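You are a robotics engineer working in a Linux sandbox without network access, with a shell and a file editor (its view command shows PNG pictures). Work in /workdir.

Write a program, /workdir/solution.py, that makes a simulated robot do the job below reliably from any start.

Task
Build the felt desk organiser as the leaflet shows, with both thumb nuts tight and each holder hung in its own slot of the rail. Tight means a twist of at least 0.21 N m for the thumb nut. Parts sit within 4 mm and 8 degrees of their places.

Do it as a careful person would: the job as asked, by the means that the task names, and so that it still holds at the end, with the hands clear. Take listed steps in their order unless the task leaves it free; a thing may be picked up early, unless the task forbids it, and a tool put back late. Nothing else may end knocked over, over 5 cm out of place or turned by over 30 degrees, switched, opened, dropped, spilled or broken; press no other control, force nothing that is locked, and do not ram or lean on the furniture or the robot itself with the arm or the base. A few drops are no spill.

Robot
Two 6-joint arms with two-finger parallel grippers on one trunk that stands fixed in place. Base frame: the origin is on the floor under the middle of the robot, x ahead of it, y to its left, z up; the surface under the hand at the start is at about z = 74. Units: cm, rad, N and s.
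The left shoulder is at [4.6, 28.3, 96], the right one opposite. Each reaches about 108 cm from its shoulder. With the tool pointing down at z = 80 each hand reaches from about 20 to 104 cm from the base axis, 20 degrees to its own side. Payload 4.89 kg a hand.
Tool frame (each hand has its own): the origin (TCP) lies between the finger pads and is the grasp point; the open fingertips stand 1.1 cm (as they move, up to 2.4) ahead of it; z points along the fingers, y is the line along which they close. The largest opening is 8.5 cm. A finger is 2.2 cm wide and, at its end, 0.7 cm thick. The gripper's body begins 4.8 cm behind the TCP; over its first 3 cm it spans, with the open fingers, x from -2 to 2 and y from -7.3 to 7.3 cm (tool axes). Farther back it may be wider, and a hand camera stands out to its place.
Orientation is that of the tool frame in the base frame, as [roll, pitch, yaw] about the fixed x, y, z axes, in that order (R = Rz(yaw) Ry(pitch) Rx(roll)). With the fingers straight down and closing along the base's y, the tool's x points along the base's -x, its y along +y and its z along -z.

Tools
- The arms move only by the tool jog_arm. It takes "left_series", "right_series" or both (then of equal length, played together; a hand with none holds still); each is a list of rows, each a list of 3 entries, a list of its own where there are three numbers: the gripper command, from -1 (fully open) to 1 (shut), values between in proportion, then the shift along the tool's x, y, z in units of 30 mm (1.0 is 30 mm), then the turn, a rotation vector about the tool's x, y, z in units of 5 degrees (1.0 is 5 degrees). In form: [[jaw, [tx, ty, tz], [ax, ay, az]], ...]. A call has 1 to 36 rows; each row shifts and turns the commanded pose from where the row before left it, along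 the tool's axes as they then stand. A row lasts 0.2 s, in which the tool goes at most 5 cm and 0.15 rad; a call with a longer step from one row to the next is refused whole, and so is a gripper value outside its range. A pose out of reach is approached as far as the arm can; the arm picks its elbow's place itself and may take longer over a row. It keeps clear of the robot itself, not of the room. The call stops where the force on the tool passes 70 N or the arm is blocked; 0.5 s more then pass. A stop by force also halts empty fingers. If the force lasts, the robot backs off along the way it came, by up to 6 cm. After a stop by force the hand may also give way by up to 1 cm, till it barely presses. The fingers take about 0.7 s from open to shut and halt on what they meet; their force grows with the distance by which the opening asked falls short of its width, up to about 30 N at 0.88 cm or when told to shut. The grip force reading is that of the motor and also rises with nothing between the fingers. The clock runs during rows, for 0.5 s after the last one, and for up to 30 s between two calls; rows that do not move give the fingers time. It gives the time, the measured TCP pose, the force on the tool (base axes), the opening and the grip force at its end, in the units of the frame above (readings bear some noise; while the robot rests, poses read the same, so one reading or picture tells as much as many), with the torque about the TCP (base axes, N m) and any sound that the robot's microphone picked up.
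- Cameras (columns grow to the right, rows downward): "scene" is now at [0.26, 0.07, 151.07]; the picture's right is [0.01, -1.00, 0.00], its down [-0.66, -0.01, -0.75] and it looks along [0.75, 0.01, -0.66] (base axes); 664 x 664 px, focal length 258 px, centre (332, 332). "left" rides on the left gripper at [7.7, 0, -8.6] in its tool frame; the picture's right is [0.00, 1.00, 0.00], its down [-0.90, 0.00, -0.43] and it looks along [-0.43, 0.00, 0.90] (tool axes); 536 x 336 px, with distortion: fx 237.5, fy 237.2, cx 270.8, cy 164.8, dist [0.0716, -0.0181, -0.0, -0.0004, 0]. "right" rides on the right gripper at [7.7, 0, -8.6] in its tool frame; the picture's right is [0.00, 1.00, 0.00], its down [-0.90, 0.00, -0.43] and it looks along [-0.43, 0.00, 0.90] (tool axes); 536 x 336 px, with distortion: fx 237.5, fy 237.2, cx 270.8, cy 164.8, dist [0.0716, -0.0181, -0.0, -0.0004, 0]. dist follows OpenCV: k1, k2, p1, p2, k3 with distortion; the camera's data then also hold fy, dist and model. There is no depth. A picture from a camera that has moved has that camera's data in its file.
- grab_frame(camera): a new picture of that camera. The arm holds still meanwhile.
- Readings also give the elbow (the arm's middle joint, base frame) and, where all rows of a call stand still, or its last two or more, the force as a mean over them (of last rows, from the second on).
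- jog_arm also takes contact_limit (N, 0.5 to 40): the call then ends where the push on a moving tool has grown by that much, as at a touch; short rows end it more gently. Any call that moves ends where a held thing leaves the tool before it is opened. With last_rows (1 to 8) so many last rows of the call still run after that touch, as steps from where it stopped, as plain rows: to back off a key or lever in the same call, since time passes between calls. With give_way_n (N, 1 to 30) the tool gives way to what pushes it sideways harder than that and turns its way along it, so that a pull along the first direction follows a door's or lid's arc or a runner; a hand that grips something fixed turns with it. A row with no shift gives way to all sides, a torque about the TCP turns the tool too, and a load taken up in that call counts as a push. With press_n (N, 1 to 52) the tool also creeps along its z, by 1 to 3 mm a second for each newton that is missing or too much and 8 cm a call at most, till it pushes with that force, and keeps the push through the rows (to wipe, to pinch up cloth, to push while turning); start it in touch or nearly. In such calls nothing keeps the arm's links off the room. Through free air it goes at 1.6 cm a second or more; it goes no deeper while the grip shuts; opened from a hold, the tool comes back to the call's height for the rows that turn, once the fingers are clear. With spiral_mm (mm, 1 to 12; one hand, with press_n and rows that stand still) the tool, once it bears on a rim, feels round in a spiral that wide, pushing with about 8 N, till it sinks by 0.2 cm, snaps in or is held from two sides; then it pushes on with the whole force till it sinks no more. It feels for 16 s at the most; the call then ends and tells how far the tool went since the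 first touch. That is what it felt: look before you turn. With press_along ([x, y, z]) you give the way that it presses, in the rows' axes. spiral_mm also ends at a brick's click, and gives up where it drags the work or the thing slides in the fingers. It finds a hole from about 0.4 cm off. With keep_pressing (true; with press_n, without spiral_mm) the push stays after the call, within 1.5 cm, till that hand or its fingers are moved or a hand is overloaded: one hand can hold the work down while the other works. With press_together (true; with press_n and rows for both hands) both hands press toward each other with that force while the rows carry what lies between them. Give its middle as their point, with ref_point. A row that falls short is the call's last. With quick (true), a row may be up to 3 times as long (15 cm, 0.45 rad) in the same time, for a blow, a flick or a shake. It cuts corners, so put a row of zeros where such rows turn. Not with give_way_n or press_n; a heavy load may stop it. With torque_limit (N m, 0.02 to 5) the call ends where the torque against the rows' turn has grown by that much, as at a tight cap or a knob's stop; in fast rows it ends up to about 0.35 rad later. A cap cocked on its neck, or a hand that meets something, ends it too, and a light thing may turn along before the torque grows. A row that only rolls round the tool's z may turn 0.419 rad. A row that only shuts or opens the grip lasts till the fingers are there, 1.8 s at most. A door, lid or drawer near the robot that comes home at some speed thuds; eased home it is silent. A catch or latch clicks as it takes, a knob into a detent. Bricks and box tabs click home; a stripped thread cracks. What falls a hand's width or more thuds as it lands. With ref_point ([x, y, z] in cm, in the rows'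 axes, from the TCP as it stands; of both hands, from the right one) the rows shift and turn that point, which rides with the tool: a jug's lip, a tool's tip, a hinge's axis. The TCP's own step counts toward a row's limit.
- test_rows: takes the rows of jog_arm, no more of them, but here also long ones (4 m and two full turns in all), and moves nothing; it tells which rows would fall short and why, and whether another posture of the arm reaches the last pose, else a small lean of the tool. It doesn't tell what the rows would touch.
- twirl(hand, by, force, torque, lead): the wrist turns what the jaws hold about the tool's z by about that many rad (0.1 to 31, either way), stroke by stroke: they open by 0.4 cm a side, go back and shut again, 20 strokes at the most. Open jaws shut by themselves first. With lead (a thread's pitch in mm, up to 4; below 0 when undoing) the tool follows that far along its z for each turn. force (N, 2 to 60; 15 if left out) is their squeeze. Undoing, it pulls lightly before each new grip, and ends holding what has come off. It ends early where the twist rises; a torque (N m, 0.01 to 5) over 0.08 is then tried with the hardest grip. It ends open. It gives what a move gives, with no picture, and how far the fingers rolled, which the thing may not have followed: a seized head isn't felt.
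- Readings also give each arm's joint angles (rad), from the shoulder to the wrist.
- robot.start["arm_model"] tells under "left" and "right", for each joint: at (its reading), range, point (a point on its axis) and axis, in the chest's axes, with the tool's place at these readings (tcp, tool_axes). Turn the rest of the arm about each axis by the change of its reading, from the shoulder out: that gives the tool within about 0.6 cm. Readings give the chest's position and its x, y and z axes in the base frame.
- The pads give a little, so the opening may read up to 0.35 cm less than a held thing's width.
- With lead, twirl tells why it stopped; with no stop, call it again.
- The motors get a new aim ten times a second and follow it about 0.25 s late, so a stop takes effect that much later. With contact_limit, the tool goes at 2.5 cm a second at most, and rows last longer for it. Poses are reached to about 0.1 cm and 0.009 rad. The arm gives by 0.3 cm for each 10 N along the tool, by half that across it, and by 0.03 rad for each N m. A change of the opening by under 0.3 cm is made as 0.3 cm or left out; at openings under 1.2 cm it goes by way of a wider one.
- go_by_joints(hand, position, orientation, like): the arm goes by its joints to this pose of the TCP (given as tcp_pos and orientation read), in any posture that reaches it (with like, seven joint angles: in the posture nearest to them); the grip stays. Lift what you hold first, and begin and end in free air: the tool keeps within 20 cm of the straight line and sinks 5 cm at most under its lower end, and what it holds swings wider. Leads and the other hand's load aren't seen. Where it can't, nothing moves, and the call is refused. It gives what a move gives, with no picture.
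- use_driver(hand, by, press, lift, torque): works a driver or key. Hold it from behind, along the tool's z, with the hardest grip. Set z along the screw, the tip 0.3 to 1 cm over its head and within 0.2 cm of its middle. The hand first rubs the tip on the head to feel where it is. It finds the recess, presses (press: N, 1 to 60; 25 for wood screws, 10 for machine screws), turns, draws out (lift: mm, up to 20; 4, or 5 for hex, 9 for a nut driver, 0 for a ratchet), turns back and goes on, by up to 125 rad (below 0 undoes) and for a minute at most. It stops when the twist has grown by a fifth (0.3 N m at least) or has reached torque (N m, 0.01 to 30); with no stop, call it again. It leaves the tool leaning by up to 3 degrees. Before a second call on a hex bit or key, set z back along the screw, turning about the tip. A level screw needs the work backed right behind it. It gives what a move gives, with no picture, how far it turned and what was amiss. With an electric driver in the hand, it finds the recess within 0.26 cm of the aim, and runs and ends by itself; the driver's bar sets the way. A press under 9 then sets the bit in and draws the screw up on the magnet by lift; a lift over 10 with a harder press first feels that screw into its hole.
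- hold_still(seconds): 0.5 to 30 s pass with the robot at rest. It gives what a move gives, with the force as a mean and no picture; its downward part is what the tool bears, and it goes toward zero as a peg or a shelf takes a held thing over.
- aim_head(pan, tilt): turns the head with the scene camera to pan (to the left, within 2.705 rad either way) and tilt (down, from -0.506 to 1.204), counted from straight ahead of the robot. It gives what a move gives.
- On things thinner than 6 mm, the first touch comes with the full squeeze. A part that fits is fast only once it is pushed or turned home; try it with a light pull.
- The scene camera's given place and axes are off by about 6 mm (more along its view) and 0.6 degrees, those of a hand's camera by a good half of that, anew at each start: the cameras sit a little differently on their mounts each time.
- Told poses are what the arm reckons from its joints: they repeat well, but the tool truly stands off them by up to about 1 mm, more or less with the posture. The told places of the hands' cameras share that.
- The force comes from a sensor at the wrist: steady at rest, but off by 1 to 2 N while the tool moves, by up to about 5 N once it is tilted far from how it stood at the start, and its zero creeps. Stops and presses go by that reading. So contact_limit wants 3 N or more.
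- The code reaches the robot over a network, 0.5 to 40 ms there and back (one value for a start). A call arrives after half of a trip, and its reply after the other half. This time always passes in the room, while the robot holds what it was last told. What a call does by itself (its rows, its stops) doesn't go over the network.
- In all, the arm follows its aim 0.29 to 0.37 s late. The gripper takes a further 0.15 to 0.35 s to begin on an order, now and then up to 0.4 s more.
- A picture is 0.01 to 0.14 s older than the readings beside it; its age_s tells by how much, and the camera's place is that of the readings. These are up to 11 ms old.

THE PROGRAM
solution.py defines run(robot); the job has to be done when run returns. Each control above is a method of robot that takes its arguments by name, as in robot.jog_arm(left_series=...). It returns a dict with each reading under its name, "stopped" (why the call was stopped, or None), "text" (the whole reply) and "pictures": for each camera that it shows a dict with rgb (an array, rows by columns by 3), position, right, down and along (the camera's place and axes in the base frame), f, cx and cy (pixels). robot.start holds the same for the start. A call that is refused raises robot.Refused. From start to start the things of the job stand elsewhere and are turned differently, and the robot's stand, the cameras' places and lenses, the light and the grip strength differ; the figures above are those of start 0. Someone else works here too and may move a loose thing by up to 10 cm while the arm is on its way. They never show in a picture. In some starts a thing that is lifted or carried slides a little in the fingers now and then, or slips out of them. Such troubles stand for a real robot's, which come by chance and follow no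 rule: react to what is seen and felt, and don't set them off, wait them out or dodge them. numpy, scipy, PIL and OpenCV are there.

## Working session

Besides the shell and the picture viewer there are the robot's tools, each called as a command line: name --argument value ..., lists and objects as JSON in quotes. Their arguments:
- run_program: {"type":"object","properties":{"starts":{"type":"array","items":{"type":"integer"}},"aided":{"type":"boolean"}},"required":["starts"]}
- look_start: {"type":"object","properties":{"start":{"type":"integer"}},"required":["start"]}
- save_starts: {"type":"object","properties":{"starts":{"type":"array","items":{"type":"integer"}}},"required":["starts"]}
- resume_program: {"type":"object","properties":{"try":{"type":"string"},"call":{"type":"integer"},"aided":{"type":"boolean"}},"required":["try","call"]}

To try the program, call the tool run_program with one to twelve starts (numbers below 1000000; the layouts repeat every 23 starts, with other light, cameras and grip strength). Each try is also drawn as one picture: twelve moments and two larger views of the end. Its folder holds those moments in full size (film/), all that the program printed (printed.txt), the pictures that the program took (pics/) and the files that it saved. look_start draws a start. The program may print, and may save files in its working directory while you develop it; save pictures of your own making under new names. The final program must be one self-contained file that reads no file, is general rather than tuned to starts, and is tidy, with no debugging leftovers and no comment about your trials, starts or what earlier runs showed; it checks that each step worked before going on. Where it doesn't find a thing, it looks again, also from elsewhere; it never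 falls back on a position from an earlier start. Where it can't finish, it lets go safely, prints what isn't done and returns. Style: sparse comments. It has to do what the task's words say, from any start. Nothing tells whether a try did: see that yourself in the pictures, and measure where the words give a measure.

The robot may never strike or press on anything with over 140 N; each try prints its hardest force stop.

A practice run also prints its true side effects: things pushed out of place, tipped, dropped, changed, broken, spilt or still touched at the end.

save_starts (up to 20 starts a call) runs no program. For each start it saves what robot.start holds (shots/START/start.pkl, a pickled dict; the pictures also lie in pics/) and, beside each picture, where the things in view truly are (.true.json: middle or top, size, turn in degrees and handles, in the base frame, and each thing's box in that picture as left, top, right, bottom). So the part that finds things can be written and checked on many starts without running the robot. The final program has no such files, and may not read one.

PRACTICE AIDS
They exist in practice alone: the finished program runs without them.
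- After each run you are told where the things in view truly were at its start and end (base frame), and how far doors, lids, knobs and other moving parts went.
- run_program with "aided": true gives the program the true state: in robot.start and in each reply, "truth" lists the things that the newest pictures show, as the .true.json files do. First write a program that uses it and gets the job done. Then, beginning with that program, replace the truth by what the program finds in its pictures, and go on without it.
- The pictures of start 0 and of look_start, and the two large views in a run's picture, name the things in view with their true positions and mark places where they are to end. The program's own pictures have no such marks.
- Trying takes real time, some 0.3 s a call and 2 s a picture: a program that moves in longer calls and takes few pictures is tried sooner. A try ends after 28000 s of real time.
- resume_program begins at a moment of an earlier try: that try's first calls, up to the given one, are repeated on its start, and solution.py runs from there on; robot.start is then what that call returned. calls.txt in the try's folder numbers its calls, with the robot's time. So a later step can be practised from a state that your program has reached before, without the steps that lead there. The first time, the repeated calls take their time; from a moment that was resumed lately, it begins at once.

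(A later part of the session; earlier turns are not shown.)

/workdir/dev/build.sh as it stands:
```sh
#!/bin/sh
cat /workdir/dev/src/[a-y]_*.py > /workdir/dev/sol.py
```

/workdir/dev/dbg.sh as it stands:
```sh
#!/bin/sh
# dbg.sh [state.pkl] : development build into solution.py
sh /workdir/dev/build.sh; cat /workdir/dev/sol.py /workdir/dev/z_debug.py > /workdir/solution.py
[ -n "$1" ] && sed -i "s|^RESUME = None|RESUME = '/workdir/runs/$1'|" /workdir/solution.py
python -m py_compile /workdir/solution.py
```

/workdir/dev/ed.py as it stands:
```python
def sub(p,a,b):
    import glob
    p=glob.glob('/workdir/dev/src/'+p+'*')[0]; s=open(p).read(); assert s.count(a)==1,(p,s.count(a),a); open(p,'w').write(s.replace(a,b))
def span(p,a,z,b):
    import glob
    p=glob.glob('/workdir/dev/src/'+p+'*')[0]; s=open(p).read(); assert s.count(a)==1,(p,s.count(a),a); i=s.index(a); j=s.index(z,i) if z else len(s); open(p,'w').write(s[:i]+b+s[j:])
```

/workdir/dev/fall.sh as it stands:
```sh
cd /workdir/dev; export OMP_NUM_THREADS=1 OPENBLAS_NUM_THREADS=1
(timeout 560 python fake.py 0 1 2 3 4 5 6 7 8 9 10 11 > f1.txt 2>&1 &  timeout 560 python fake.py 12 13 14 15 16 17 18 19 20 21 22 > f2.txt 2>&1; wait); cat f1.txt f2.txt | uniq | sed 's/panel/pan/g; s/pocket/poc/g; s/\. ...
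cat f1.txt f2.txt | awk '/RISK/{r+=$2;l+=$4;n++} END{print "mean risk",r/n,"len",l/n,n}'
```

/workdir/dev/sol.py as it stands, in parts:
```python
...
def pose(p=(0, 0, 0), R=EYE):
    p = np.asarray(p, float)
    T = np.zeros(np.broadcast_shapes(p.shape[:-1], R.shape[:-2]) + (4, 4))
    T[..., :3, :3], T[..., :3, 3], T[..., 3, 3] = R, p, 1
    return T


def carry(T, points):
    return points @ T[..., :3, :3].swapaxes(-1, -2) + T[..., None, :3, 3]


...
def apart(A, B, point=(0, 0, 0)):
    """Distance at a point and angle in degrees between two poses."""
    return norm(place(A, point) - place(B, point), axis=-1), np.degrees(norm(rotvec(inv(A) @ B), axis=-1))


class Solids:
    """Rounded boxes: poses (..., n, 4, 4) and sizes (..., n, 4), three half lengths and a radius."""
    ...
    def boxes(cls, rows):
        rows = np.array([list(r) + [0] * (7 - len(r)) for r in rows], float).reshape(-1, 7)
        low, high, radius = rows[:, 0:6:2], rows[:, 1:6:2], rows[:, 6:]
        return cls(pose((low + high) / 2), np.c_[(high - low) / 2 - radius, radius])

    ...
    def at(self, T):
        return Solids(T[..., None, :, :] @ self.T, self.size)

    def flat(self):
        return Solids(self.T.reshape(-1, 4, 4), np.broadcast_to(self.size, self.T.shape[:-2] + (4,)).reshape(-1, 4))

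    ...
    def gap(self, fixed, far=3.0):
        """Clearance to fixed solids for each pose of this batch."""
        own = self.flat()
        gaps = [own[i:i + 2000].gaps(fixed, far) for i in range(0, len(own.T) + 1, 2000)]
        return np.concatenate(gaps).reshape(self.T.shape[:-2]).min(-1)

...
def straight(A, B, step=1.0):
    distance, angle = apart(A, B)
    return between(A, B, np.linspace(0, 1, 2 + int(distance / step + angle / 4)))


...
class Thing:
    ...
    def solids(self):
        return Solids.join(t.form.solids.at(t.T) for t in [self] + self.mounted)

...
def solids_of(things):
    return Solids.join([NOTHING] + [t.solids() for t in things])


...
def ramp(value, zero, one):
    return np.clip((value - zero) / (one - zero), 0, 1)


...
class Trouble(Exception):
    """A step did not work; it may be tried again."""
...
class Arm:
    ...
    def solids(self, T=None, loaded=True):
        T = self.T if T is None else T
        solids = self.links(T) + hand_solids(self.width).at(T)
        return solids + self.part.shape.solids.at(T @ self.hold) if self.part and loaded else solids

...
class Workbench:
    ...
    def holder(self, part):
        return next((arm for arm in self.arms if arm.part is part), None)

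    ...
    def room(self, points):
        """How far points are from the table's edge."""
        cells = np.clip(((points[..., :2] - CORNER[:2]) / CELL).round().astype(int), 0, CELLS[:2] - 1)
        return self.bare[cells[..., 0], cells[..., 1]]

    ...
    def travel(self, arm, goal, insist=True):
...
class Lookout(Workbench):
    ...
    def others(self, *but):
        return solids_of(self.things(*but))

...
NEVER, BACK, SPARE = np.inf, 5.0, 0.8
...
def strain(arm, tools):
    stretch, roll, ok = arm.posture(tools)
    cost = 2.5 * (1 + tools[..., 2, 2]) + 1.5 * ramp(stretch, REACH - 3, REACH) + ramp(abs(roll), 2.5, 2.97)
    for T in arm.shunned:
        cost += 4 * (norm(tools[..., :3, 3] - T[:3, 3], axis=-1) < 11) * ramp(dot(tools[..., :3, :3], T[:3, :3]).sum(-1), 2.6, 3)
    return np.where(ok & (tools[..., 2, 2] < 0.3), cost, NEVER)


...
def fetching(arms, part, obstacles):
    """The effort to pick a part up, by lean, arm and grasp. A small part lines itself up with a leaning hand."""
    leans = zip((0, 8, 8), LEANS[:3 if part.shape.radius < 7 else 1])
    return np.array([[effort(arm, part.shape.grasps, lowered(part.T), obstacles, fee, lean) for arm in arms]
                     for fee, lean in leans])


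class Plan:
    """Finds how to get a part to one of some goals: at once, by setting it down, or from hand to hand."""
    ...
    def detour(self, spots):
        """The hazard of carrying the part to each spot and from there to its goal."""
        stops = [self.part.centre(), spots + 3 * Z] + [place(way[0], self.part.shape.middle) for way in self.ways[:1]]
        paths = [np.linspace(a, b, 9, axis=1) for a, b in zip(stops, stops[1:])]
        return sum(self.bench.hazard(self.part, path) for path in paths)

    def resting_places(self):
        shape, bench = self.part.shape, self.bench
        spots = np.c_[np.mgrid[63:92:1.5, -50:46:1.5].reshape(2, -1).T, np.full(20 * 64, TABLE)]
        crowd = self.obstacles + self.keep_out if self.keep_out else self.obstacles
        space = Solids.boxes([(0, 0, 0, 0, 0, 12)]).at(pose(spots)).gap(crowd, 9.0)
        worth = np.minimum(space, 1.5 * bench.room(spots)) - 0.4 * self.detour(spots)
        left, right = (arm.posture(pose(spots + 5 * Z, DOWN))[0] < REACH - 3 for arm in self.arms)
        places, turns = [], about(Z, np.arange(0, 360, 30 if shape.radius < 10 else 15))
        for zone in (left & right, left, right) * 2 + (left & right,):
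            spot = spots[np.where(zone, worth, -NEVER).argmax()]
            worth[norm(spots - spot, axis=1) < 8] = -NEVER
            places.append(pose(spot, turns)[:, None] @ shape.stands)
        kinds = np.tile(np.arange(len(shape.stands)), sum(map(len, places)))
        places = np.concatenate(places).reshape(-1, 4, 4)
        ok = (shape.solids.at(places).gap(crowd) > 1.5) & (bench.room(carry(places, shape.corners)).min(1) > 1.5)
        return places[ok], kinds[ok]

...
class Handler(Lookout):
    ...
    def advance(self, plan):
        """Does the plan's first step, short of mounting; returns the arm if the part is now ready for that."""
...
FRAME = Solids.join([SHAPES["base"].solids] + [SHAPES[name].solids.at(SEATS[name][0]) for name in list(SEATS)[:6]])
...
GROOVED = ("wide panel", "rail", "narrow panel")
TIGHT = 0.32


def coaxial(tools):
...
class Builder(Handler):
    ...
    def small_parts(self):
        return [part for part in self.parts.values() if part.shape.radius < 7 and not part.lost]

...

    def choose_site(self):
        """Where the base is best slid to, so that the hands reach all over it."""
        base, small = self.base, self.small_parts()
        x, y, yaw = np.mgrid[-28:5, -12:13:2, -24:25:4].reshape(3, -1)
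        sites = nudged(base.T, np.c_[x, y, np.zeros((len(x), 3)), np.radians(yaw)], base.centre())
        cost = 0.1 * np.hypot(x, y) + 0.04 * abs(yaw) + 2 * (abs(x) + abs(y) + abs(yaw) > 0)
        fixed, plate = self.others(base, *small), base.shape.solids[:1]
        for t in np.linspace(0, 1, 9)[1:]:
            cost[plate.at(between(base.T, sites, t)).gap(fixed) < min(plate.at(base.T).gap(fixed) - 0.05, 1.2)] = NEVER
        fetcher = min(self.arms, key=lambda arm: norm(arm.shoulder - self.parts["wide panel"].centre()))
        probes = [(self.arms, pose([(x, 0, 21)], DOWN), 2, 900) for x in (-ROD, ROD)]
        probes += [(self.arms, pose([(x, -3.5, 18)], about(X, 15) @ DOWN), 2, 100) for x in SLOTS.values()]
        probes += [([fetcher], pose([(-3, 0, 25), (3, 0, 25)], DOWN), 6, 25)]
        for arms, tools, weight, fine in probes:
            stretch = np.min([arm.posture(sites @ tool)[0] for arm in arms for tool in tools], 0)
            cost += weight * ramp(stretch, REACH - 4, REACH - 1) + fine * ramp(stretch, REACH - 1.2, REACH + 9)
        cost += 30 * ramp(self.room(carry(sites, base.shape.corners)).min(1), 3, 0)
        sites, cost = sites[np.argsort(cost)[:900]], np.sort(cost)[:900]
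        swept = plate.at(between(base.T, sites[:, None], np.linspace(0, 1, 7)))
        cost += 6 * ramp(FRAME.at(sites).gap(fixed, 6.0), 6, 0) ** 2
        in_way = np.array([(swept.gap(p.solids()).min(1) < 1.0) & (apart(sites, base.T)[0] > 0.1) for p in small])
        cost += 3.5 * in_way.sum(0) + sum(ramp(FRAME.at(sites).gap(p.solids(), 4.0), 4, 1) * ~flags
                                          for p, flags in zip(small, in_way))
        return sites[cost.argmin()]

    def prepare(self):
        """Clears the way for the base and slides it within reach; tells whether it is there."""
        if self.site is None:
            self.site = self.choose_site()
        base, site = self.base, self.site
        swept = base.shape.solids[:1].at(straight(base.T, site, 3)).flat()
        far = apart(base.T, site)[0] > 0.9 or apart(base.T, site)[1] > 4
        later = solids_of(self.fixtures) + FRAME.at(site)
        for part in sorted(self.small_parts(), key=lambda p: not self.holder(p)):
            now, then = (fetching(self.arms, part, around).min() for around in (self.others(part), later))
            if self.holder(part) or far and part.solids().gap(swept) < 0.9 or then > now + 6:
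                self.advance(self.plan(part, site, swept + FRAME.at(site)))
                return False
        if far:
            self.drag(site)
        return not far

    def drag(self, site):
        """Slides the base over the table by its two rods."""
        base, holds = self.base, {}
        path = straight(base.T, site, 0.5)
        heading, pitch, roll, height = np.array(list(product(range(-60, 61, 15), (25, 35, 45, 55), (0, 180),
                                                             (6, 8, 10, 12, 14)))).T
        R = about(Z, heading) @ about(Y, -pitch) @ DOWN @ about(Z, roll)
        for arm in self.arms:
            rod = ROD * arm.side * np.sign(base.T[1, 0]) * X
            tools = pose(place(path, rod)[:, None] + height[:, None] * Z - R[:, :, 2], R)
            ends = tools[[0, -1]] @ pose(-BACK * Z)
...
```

```bash
cd /workdir/dev; export OMP_NUM_THREADS=1 OPENBLAS_NUM_THREADS=1
python - <<'E'
from ed import *
sub('f_','''        space = Solids.boxes([(0, 0, 0, 0, 0, 12)]).at(pose(spots)).gap(crowd, 9.0)
        worth = np.minimum(space, 1.5 * bench.room(spots)) - 0.4 * self.detour(spots)
''','''        space = Solids.boxes([(0, 0, 0, 0, 0, 12)]).at(pose(spots)).gap(crowd, 9.0)
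        space = np.minimum(space, bench.room(spots))
        worth = space - 0.4 * self.detour(spots) - 30 * ramp(space, min(shape.radius, 3) + 1.5, 2)
''')
span('g_','''    def prepare(self):''','''    def drag(self, site):''','''    def prepare(self):
        """Clears the way for the base and slides it within reach; tells whether it is there."""
        if self.site is None:
            self.site = self.choose_site()
        base, site, stuck = self.base, self.site, []
        swept = base.shape.solids[:1].at(straight(base.T, site, 3)).flat()
        far = apart(base.T, site)[0] > 0.9 or apart(base.T, site)[1] > 4
        later, keep_out = solids_of(self.fixtures) + FRAME.at(site), swept + FRAME.at(site)
        for part in sorted(self.small_parts(), key=lambda p: not self.holder(p)):
            now, then = (fetching(self.arms, part, around).min() for around in (self.others(part), later))
            in_way = far and part.solids().gap(swept) < 0.9
            if self.holder(part) or in_way or then > now + 6:
                plan = self.plan(part, site, keep_out)
                if plan.cost == NEVER:
                    plan = Plan(self, part, [], keep_out=keep_out)
                if plan.cost < NEVER or self.holder(part):
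                    self.advance(plan)
                    return False
                stuck += [part] * int(in_way)
        if stuck:
            self.site = self.choose_site(stuck)
            raise Trouble(f"the {stuck[0].name} cannot be taken out of the way of the base")
        if far:
            self.drag(site)
        return not far

''')
sub('g_','''    def choose_site(self):
        """Where the base is best slid to, so that the hands reach all over it."""
        base, small = self.base, self.small_parts()
''','''    def choose_site(self, stuck=()):
        """Where the base is best slid to, so that the hands reach all over it."""
        base, small = self.base, [part for part in self.small_parts() if part not in stuck]
''')
sub('g_','''        cost += 30 * ramp(self.room(carry(sites, base.shape.corners)).min(1), 3, 0)
''','''        border = self.room(carry(sites, base.shape.corners)).min(1)
        cost += 30 * ramp(border, 3, 0) + EDGE * ramp(border, 12, 3) ** 2
''')
sub('g_','TIGHT = 0.32\n','TIGHT = 0.32\nEDGE = float(__import__("os").environ.get("EDGE", 6))\n')
E
sh build.sh; time EDGE=6 FAST=1 sh fall.sh | grep -v "^   the" | paste - - | sed 's/ post:.*bar:[lr][0-9.]*//' | cut -c1-250
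```

```text
0 ok nut:rSET7.1 DRAG[90,-4]->[80,-1],4 nut:rSET7.2 nut:l2 nut:r2 hook:l2.1 poc:l1.4 dish:l2.4 cup:r2.3 	    RISK 45 len 736 {'second n': 6,'first po': 4,'wide pan': 4,'first nu': 13,'pen cup': 4} cpu 24
1 ok dish:rSET5.4 poc:rSET6.4 hook:rSET9.5 DRAG[90,-6]->[73,-6],16 nut:r2 nut:r5 hook:l4.4 hook:l5.5 hook:lSET6.6 hook:l2.8 poc:r1.8 dish:r2 cup:r2.3 	    RISK 93 len 881 {'clip dis': 5,'marker p': 5,'cable ho': 15,'first po': 5,'second p': 8,'wide p
2 ok cup:rSET5.5 poc:rSET5.3 DRAG[91,-14]->[71,-12],4 nut:r2 nut:r2 hook:rSET9.7 hook:r2.4 poc:r0.9 dish:r3 cup:r2.3 	    RISK 52 len 753 {'first po': 8,'second p': 8,'wide pan': 5,'rail': 4,'narrow p': 4,'first nu': 6,'second n': 8} cpu 19
3 ok cup:lSET5.5 poc:rSET5.2 hook:lSET6.6 DRAG[89,-2]->[77,-2],0 nut:l3.7 nut:r2 hook:l2.1 poc:r0.9 dish:l7 cup:l2.3 	    RISK 65 len 678 {'marker p': 4,'wide pan': 5,'rail': 20,'first nu': 12,'second n': 4} cpu 22
4 ok cup:rSET6 dish:rSET6 poc:lSET5.6 hook:rSET7 DRAG[97,-5]->[77,-3],12 nut:lSET8.2 nut:l2 nut:r2 hook:r2.1 poc:l0.9 dish:r2 cup:r2.3 	    RISK 118 len 949 {'pen cup': 21,'clip dis': 10,'marker p': 18,'cable ho': 4,'first po': 7,'second p': 4,'wide 
5 ok dish:rSET5.1 DRAG[83,-13]->[71,-13],12 nut:r2 nut:r2 hook:rSET6.7 hook:r2.1 poc:r1.7 dish:r2 cup:rSET8.4 cup:r2.3 	    RISK 90 len 835 {'clip dis': 9,'first po': 4,'wide pan': 5,'rail': 4,'narrow p': 4,'top bar': 4,'first nu': 7,'second n': 6,'c
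6 ok cup:lSET5.5 dish:lSET5 hook:rSET7.2 DRAG[90,-1]->[77,-3],0 nut:l2 nut:r2 hook:r2.1 poc:rSET6 poc:r0.9 dish:l2 cup:l2.3 	    RISK 47 len 726 {'clip dis': 5,'first po': 5,'first nu': 11} cpu 23
7 ok poc:lSET5.2 DRAG[91,-1]->[79,-1],0 nut:l2 nut:r2 hook:rSET9.7 hook:r2.1 poc:l0.9 dish:l2 cup:r2.3 	    RISK 40 len 652 {'first po': 4,'wide pan': 5,'first nu': 8,'pen cup': 4} cpu 18
8 ok cup:rSET5.5 poc:rSET5.2 hook:lSET6.7 DRAG[97,-0]->[79,-0],4 nut:rSET7.3 nut:l2 nut:r2 hook:l2.1 poc:l0.9 dish:l2 cup:l2.3 	    RISK 48 len 703 {'wide pan': 4,'first nu': 18} cpu 24
9 ok dish:rSET5 poc:rSET5.6 DRAG[85,-6]->[73,-8],16 nut:r2 nut:r2 hook:lSET8.7 hook:l2.9 poc:r1.2 dish:r2 cup:rSET9.6 cup:r2.3 	    RISK 96 len 833 {'marker p': 5,'first po': 7,'second p': 13,'wide pan': 9,'rail': 6,'narrow p': 6,'top bar': 6,'first 
10 ok dish:rSET5.4 poc:rSET5.4 hook:lSET7.7 nut:rSET7.2 DRAG[93,-8]->[72,-8],24 nut:r2 nut:r2 hook:l3.1 poc:r0.9 dish:r2 cup:rSET7.7 cup:r2.3 	    RISK 75 len 873 {'clip dis': 4,'marker p': 4,'first nu': 10,'first po': 5,'second p': 6,'wide pan': 11,
11 ok cup:rSET5.8 dish:rSET5.2 poc:lSET6 hook:lSET7.5 nut:rSET7.5 nut:rSET9.4 DRAG[99,-4]->[72,-1],8 nut:r2 nut:r3.8 hook:l2.1 poc:l1.4 dish:r2.1 cup:r2.3 	    RISK 84 len 938 {'pen cup': 4,'clip dis': 6,'first nu': 9,'second n': 13,'first po': 6,'se
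12 ok DRAG[91,8]->[88,8],8 nut:rSET10.1 nut:l2.8 nut:r4.6 hook:r2.1 poc:l2.8 dish:l2.4 cup:l2.3 	    RISK 55 len 612 {'wide pan': 5,'rail': 4,'narrow p': 4,'first nu': 25,'second n': 4} cpu 19
13 ok dish:lSET4.9 poc:lSET5.2 hook:rSET6.7 DRAG[94,-6]->[75,-6],0 nut:r3.2 nut:r2.1 hook:r2.1 poc:l0.9 dish:l2 cup:r2.3 	    RISK 46 len 685 {'wide pan': 5,'first nu': 9,'second n': 4,'pen cup': 5} cpu 24
14 ok cup:lSET5.5 dish:lSET5 hook:lSET6.6 DRAG[92,-3]->[77,-2],4 nut:rSET7.4 nut:l2 nut:r2 hook:l2.1 poc:r0.9 dish:l2 cup:l2.3 	    RISK 65 len 680 {'clip dis': 5,'first po': 4,'wide pan': 5,'first nu': 28,'marker p': 5} cpu 31
15 ok dish:rSET5.2 nut:rSET7 DRAG[90,-6]->[76,-6],4 nut:r3.5 nut:r2 hook:r3.5 poc:r3.5 dish:r2 cup:r2.7 	    RISK 105 len 818 {'clip dis': 9,'second n': 6,'first po': 5,'second p': 7,'wide pan': 7,'rail': 5,'narrow p': 5,'top bar': 4,'first nu': 10,'
16 ok dish:rSET5 poc:lSET5.3 hook:rSET7.2 DRAG[84,-10]->[72,-12],0 nut:r2 nut:l4 hook:r2.6 poc:r0.9 dish:r2 cup:r2.3 	    RISK 69 len 796 {'clip dis': 6,'marker p': 11,'second p': 4,'wide pan': 5,'top bar': 4,'first nu': 5,'second n': 19} cpu 29
17 ok cup:rSET5.7 dish:rSET5.2 hook:rSET6.8 nut:rSET7 DRAG[90,-11]->[72,-11],0 nut:r2 nut:rSET9.3 nut:r2 hook:r2.1 poc:r3 dish:r2 cup:r2.3 	    RISK 87 len 887 {'pen cup': 7,'clip dis': 8,'cable ho': 4,'second n': 22,'first po': 4,'wide pan': 6,'firs
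18 ok DRAG[89,-11]->[83,-10],24 nut:l2.7 nut:r2.3 hook:r2.1 poc:r2 dish:r2.1 cup:l2.3 	    RISK 52 len 597 {'first po': 10,'second p': 6,'wide pan': 10,'first nu': 6,'second n': 4} cpu 18
19 ok dish:rSET5 poc:lSET5.4 hook:lSET6.7 DRAG[96,-11]->[76,-11],0 nut:l2.3 nut:r2 hook:l2.1 poc:l0.9 dish:r2 cup:r2.3 	    RISK 58 len 686 {'clip dis': 5,'first po': 4,'wide pan': 5,'first nu': 12,'second n': 5,'pen cup': 6} cpu 24
20 ok dish:lSET5 hook:rSET6.7 nut:rSET7 DRAG[93,-7]->[77,-7],8 nut:l2 nut:r2 hook:r2.1 poc:l2.5 dish:l2 cup:r2.8 	    RISK 63 len 710 {'clip dis': 4,'cable ho': 4,'second n': 4,'first nu': 13,'marker p': 5,'pen cup': 11} cpu 23
21 ok cup:rSET5.6 dish:lSET5 poc:rSET5.3 nut:rSET7 DRAG[96,-7]->[76,-7],4 nut:r2.8 nut:r2 hook:r2.1 poc:r0.9 dish:l2 cup:l2.3 	    RISK 62 len 763 {'pen cup': 8,'clip dis': 8,'marker p': 4,'second n': 4,'first po': 5,'rail': 5,'first nu': 12} cpu 25
22 ok cup:rSET5.9 dish:rSET5.3 poc:rSET6.1 nut:lSET7.8 DRAG[96,-5]->[78,-5],0 nut:l2 nut:rSET7.3 nut:r2 hook:r4.9 poc:r0.9 dish:r2 cup:r2.3 	    RISK 120 len 933 {'pen cup': 20,'clip dis': 13,'marker p': 9,'first nu': 12,'first po': 10,'second p': 4,
mean risk 71.087 len 770.609 23	
real	4m56.842s
user	9m21.835s
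sys	0m1.238s
```

```bash
cd /workdir/dev; export OMP_NUM_THREADS=1 OPENBLAS_NUM_THREADS=1; grep -h "^1[3789] \|^2[02] \|^   the" f1.txt f2.txt | cut -c1-400;  EDGE=4 FAST=1 sh fall.sh | sed 's/{.*}//' | grep -v "^   the" | paste - - | cut -c1-300;  grep -h "^   the" f1.txt f2.txt
```

```text
   the left arm did not get there: it has no clear way
   the left arm did not get there: it has no clear way
13 ok dish:lSET4.9 pocket:lSET5.2 hook:rSET6.7 DRAG[94.0, -6.0]->[75.0, -6.0],0 post:r1.9 post:r2.0 panel:l0.4 rail:l1.3 panel:l0.5 bar:l1.8 nut:r3.2 nut:r2.1 hook:r2.1 pocket:l0.9 dish:l2.0 cup:r2.3 
17 ok cup:rSET5.7 dish:rSET5.2 hook:rSET6.8 nut:rSET7.0 DRAG[90.0, -11.0]->[72.0, -11.0],0 post:r1.7 post:r1.5 panel:l0.4 rail:l1.3 panel:l0.5 bar:l1.4 nut:r2.0 nut:rSET9.3 nut:r2.0 hook:r2.1 pocket:r3.0 dish:r2.0 cup:r2.3 
18 ok DRAG[89.0, -11.0]->[83.0, -10.0],24 post:r2.4 post:rSET8.7 post:r1.7 panel:l2.5 rail:l3.6 panel:l1.2 bar:l3.0 nut:l2.7 nut:r2.3 hook:r2.1 pocket:r2.0 dish:r2.1 cup:l2.3 
19 ok dish:rSET5.0 pocket:lSET5.4 hook:lSET6.7 DRAG[96.0, -11.0]->[76.0, -11.0],0 post:r1.9 post:r1.5 panel:l1.0 rail:l2.3 panel:l0.7 bar:l2.5 nut:l2.3 nut:r2.0 hook:l2.1 pocket:l0.9 dish:r2.0 cup:r2.3 
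20 ok dish:lSET5.0 hook:rSET6.7 nut:rSET7.0 DRAG[93.0, -7.0]->[77.0, -7.0],8 post:r1.9 post:r1.5 panel:l0.9 rail:l1.5 panel:l0.7 bar:l1.8 nut:l2.0 nut:r2.0 hook:r2.1 pocket:l2.5 dish:l2.0 cup:r2.8 
22 ok cup:rSET5.9 dish:rSET5.3 pocket:rSET6.1 nut:lSET7.8 DRAG[96.0, -5.0]->[78.0, -5.0],0 post:r1.7 post:r1.5 panel:l1.1 rail:l1.8 panel:l0.7 bar:l2.1 nut:l2.0 nut:rSET7.3 nut:r2.0 hook:r4.9 pocket:r0.9 dish:r2.0 cup:r2.3 
0 ok nut:rSET7.1 DRAG[90,-4]->[80,-1],4 post:r2.8 post:r2.4 pan:l1 rail:l1.5 pan:l0.7 bar:l1.9 nut:rSET7.2 nut:l2 nut:r2 hook:l2.1 poc:l1.4 dish:l2.4 cup:r2.3 	    RISK 45 len 736  cpu 22
1 ok dish:rSET5.4 poc:rSET5.5 hook:rSET11.6 DRAG[90,-6]->[71,-6],16 post:r1.5 post:r1.7 pan:l0.4 rail:l1.3 pan:l0.5 bar:l1.3 nut:r2 nut:r3.6 hook:l2.9 poc:r0.9 dish:r2 cup:r2.3 	    RISK 126 len 868  cpu 25
2 ok cup:rSET5.5 poc:rSET5.3 DRAG[91,-14]->[71,-12],4 post:r2.7 post:r1.7 pan:l0.4 rail:l1.3 pan:l0.5 bar:l1.4 nut:r2 nut:r2 hook:rSET9.7 hook:r2.4 poc:r0.9 dish:r3 cup:r2.3 	    RISK 52 len 751  cpu 18
3 ok cup:lSET5.5 poc:rSET5.2 hook:lSET6.6 DRAG[89,-2]->[77,-2],0 post:r2.4 post:rSET8.4 post:r1.5 pan:l0.4 rail:l4.9 pan:l0.5 bar:l1.7 nut:l3.7 nut:r2 hook:l2.1 poc:r0.9 dish:l7 cup:l2.3 	    RISK 65 len 674  cpu 20
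4 ok cup:rSET6 dish:rSET6 poc:lSET5.6 hook:rSET7 DRAG[97,-5]->[77,-3],12 post:r2.4 post:r1.5 pan:l1.2 rail:l1.3 pan:l0.5 bar:l1.7 nut:lSET8.2 nut:l2 nut:r2 hook:r2.1 poc:l0.9 dish:r2 cup:r2.3 	    RISK 122 len 934  cpu 34
5 ok dish:rSET5.1 DRAG[83,-13]->[71,-13],12 post:r1.5 post:r1.5 pan:l0.5 rail:l1.3 pan:l0.5 bar:l1.7 nut:r2 nut:r2 hook:rSET6.7 hook:r2.1 poc:r1.7 dish:r2 cup:rSET8.4 cup:r2.3 	    RISK 87 len 840  cpu 23
6 ok cup:lSET5.5 dish:lSET5 hook:rSET7.2 DRAG[90,-1]->[77,-3],0 post:r2.2 post:r1.7 pan:l0.4 rail:l1.3 pan:l0.5 bar:l1.4 nut:l2 nut:r2 hook:r2.1 poc:rSET6 poc:r0.9 dish:l2 cup:l2.3 	    RISK 48 len 746  cpu 24
7 ok poc:lSET5.2 DRAG[91,-1]->[78,-3],4 post:r1.7 post:r1.5 pan:l0.4 rail:l1.3 pan:l0.5 bar:l1.9 nut:l2.2 nut:r2 hook:rSET9.7 hook:r2.1 poc:l0.9 dish:l2.3 cup:r2.3 	    RISK 44 len 667  cpu 21
8 ok cup:rSET5.5 poc:rSET5.2 hook:lSET6.7 DRAG[97,-0]->[79,-0],4 post:r2.4 post:r1.5 pan:l0.4 rail:l1.3 pan:l0.5 bar:l1.9 nut:rSET7.3 nut:l2 nut:r2 hook:l2.1 poc:l0.9 dish:l2 cup:l2.3 	    RISK 45 len 691  cpu 25
9 ok dish:rSET5 poc:rSET5.4 DRAG[85,-6]->[72,-8],16 post:r1.6 post:r1.7 pan:l0.4 rail:l1.3 pan:l0.5 bar:l1.3 nut:r2 nut:r2 hook:lSET8.5 hook:l2.5 poc:r0.9 dish:r2 cup:rSET9.6 cup:r2.3 	    RISK 102 len 830  cpu 20
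10 ok dish:rSET5.4 poc:rSET5.5 hook:lSET7.2 nut:rSET7.2 DRAG[93,-8]->[71,-8],24 post:r1.5 post:r1.7 pan:l0.4 rail:l2.3 pan:l1.1 bar:l1.3 nut:r2 nut:r2 hook:l2.6 poc:r0.9 dish:r2 cup:rSET7.7 cup:r2.3 	    RISK 78 len 886  cpu 23
11 ok cup:rSET5.8 dish:rSET5 poc:lSET5.6 hook:lSET7.5 nut:rSET7.7 nut:rSET8.9 DRAG[99,-4]->[71,-1],8 post:r1.5 post:r1.7 pan:l0.4 rail:l1.3 pan:l0.5 bar:l1.8 nut:r2 nut:r3.3 hook:l2.1 poc:l1 dish:r2 cup:r2.3 	    RISK 88 len 913  cpu 26
12 ok DRAG[91,8]->[88,8],8 post:l1.9 post:r1.5 pan:l2.1 rail:l3.4 pan:l1.3 bar:l3 nut:rSET10.1 nut:l2.8 nut:r4.6 hook:r2.1 poc:l2.8 dish:l2.4 cup:l2.3 	    RISK 55 len 612  cpu 17
13 ok dish:rSET5.1 poc:rSET5.3 hook:rSET6.7 DRAG[94,-6]->[74,-8],0 post:r1.9 post:r2 pan:l0.4 rail:l1.3 pan:l0.5 bar:l1.5 nut:rSET7.1 nut:l2 nut:r2 hook:r2.1 poc:r0.9 dish:r2 cup:r2.3 	    RISK 54 len 854  cpu 29
14 ok cup:lSET5.5 dish:lSET5 hook:lSET6.6 DRAG[92,-3]->[77,-2],4 post:r1.7 post:r1.5 pan:l0.4 rail:l1.3 pan:l0.5 bar:l1.8 nut:rSET7.4 nut:l2 nut:r2 hook:l2.1 poc:r0.9 dish:l2 cup:l2.3 	    RISK 61 len 688  cpu 28
15 ok dish:rSET5.2 nut:rSET7.1 DRAG[90,-6]->[75,-6],4 post:r1.9 post:r2.2 pan:l0.4 rail:l1.3 pan:l0.5 bar:l1.6 nut:r3.2 nut:r2 hook:r3.5 poc:r3 dish:r2 cup:r2.7 	    RISK 120 len 828  cpu 23
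16 ok dish:rSET5 poc:lSET5.4 hook:rSET6.7 DRAG[84,-10]->[71,-12],4 post:r1.5 post:r1.5 pan:l0.4 rail:l1.3 pan:l0.5 bar:l1.5 nut:rSET7.2 nut:r2 nut:r2 hook:r2.1 poc:r0.9 dish:r2 cup:r2.3 	    RISK 62 len 855  cpu 27
17 ok cup:rSET5.7 dish:rSET5.2 hook:rSET6.8 nut:rSET7 DRAG[90,-11]->[72,-11],0 post:r1.7 post:r1.5 pan:l0.4 rail:l1.3 pan:l0.5 bar:l1.4 nut:r2 nut:rSET9.3 nut:r2 hook:r2.1 poc:r3 dish:r2 cup:r2.3 	    RISK 86 len 887  cpu 27
18 ok cup:rSET5.7 dish:rSET5.2 poc:rSET5.4 nut:rSET7.4 nut:rSET7.1 DRAG[89,-11]->[71,-13],4 post:r2.4 post:r1.5 pan:l0.5 rail:l1.3 pan:l0.5 bar:l1.8 nut:l2 nut:r2 hook:r2.1 poc:r0.9 dish:r2 cup:r2.3 	    RISK 97 len 936  cpu 33
19 ok dish:rSET5.1 poc:rSET5.5 hook:rSET6.8 nut:rSET7.1 DRAG[96,-11]->[71,-13],0 post:r1.9 post:r1.5 pan:l0.5 rail:l1.3 pan:l0.5 bar:l1.7 nut:r2 nut:r2 hook:r2.1 poc:r0.9 dish:r2 cup:r2.3 	    RISK 100 len 893  cpu 29
20 ok dish:lSET5 hook:rSET6.7 nut:rSET7 DRAG[93,-7]->[77,-7],8 post:r1.9 post:r1.5 pan:l0.9 rail:l1.5 pan:l0.7 bar:l1.8 nut:l2 nut:r2 hook:r2.1 poc:l2.5 dish:l2 cup:r2.8 	    RISK 64 len 724  cpu 22
21 ok cup:rSET5.6 dish:lSET5 poc:rSET5.3 nut:rSET7 DRAG[96,-7]->[76,-7],4 post:r1.7 post:r1.5 pan:l0.7 rail:l1.5 pan:l0.6 bar:l1.8 nut:r2.8 nut:r2 hook:r2.1 poc:r0.9 dish:l2 cup:l2.3 	    RISK 52 len 751  cpu 25
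22 ok cup:rSET5.9 dish:rSET5.3 poc:rSET6.1 nut:lSET7.8 DRAG[96,-5]->[78,-5],0 post:r1.7 post:r1.5 pan:l1.1 rail:l1.8 pan:l0.7 bar:l2.1 nut:l2 nut:rSET7.3 nut:r2 hook:r4.9 poc:r0.9 dish:r2 cup:r2.3 	    RISK 117 len 948  cpu 30
mean risk 76.9565 len 804.87 23	
```

```bash
cd /workdir/dev; export OMP_NUM_THREADS=1 OPENBLAS_NUM_THREADS=1
python - <<'E'
from ed import *
sub('g_','EDGE = float(__import__("os").environ.get("EDGE", 6))\n','')
sub('g_','EDGE * ramp','5 * ramp')
E
sh dbg.sh; FAST=1 python fake.py 1 18 | cut -c1-300; free -m; df -h /workdir | tail -1
```

```text
1 ok dish:rSET5.4 pocket:rSET5.9 hook:rSET11.8 DRAG[90.0, -6.0]->[72.0, -6.0],16 post:r1.5 post:r1.7 panel:l0.4 rail:l1.3 panel:l0.5 bar:l1.3 nut:r2.0 nut:r4.6 hook:l3.1 pocket:r1.4 dish:r2.0 cup:r2.3 
    RISK 123 len 869 {'clip dis': 4, 'marker p': 5, 'cable ho': 39, 'first po': 9, 'second p': 8, 'wide pan': 9, 'rail': 6, 'narrow p': 6, 'top bar': 7, 'first nu': 11, 'second n': 13} | calls 246 t 587 pics 61 cpu 24
18 ok DRAG[89.0, -11.0]->[83.0, -10.0],24 post:r2.4 post:rSET8.7 post:r1.7 panel:l2.5 rail:l3.6 panel:l1.2 bar:l3.0 nut:l2.7 nut:r2.3 hook:r2.1 pocket:r2.0 dish:r2.1 cup:l2.3 
    RISK 51 len 595 {'first po': 9, 'second p': 6, 'wide pan': 10, 'first nu': 7, 'second n': 5} | calls 218 t 492 pics 55 cpu 15
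               total        used        free      shared  buff/cache   available
Mem:            3984         383        3418          13         424        3601
Swap:              0           0           0
/dev/vda        252G  4.4G   77G   6% /
```

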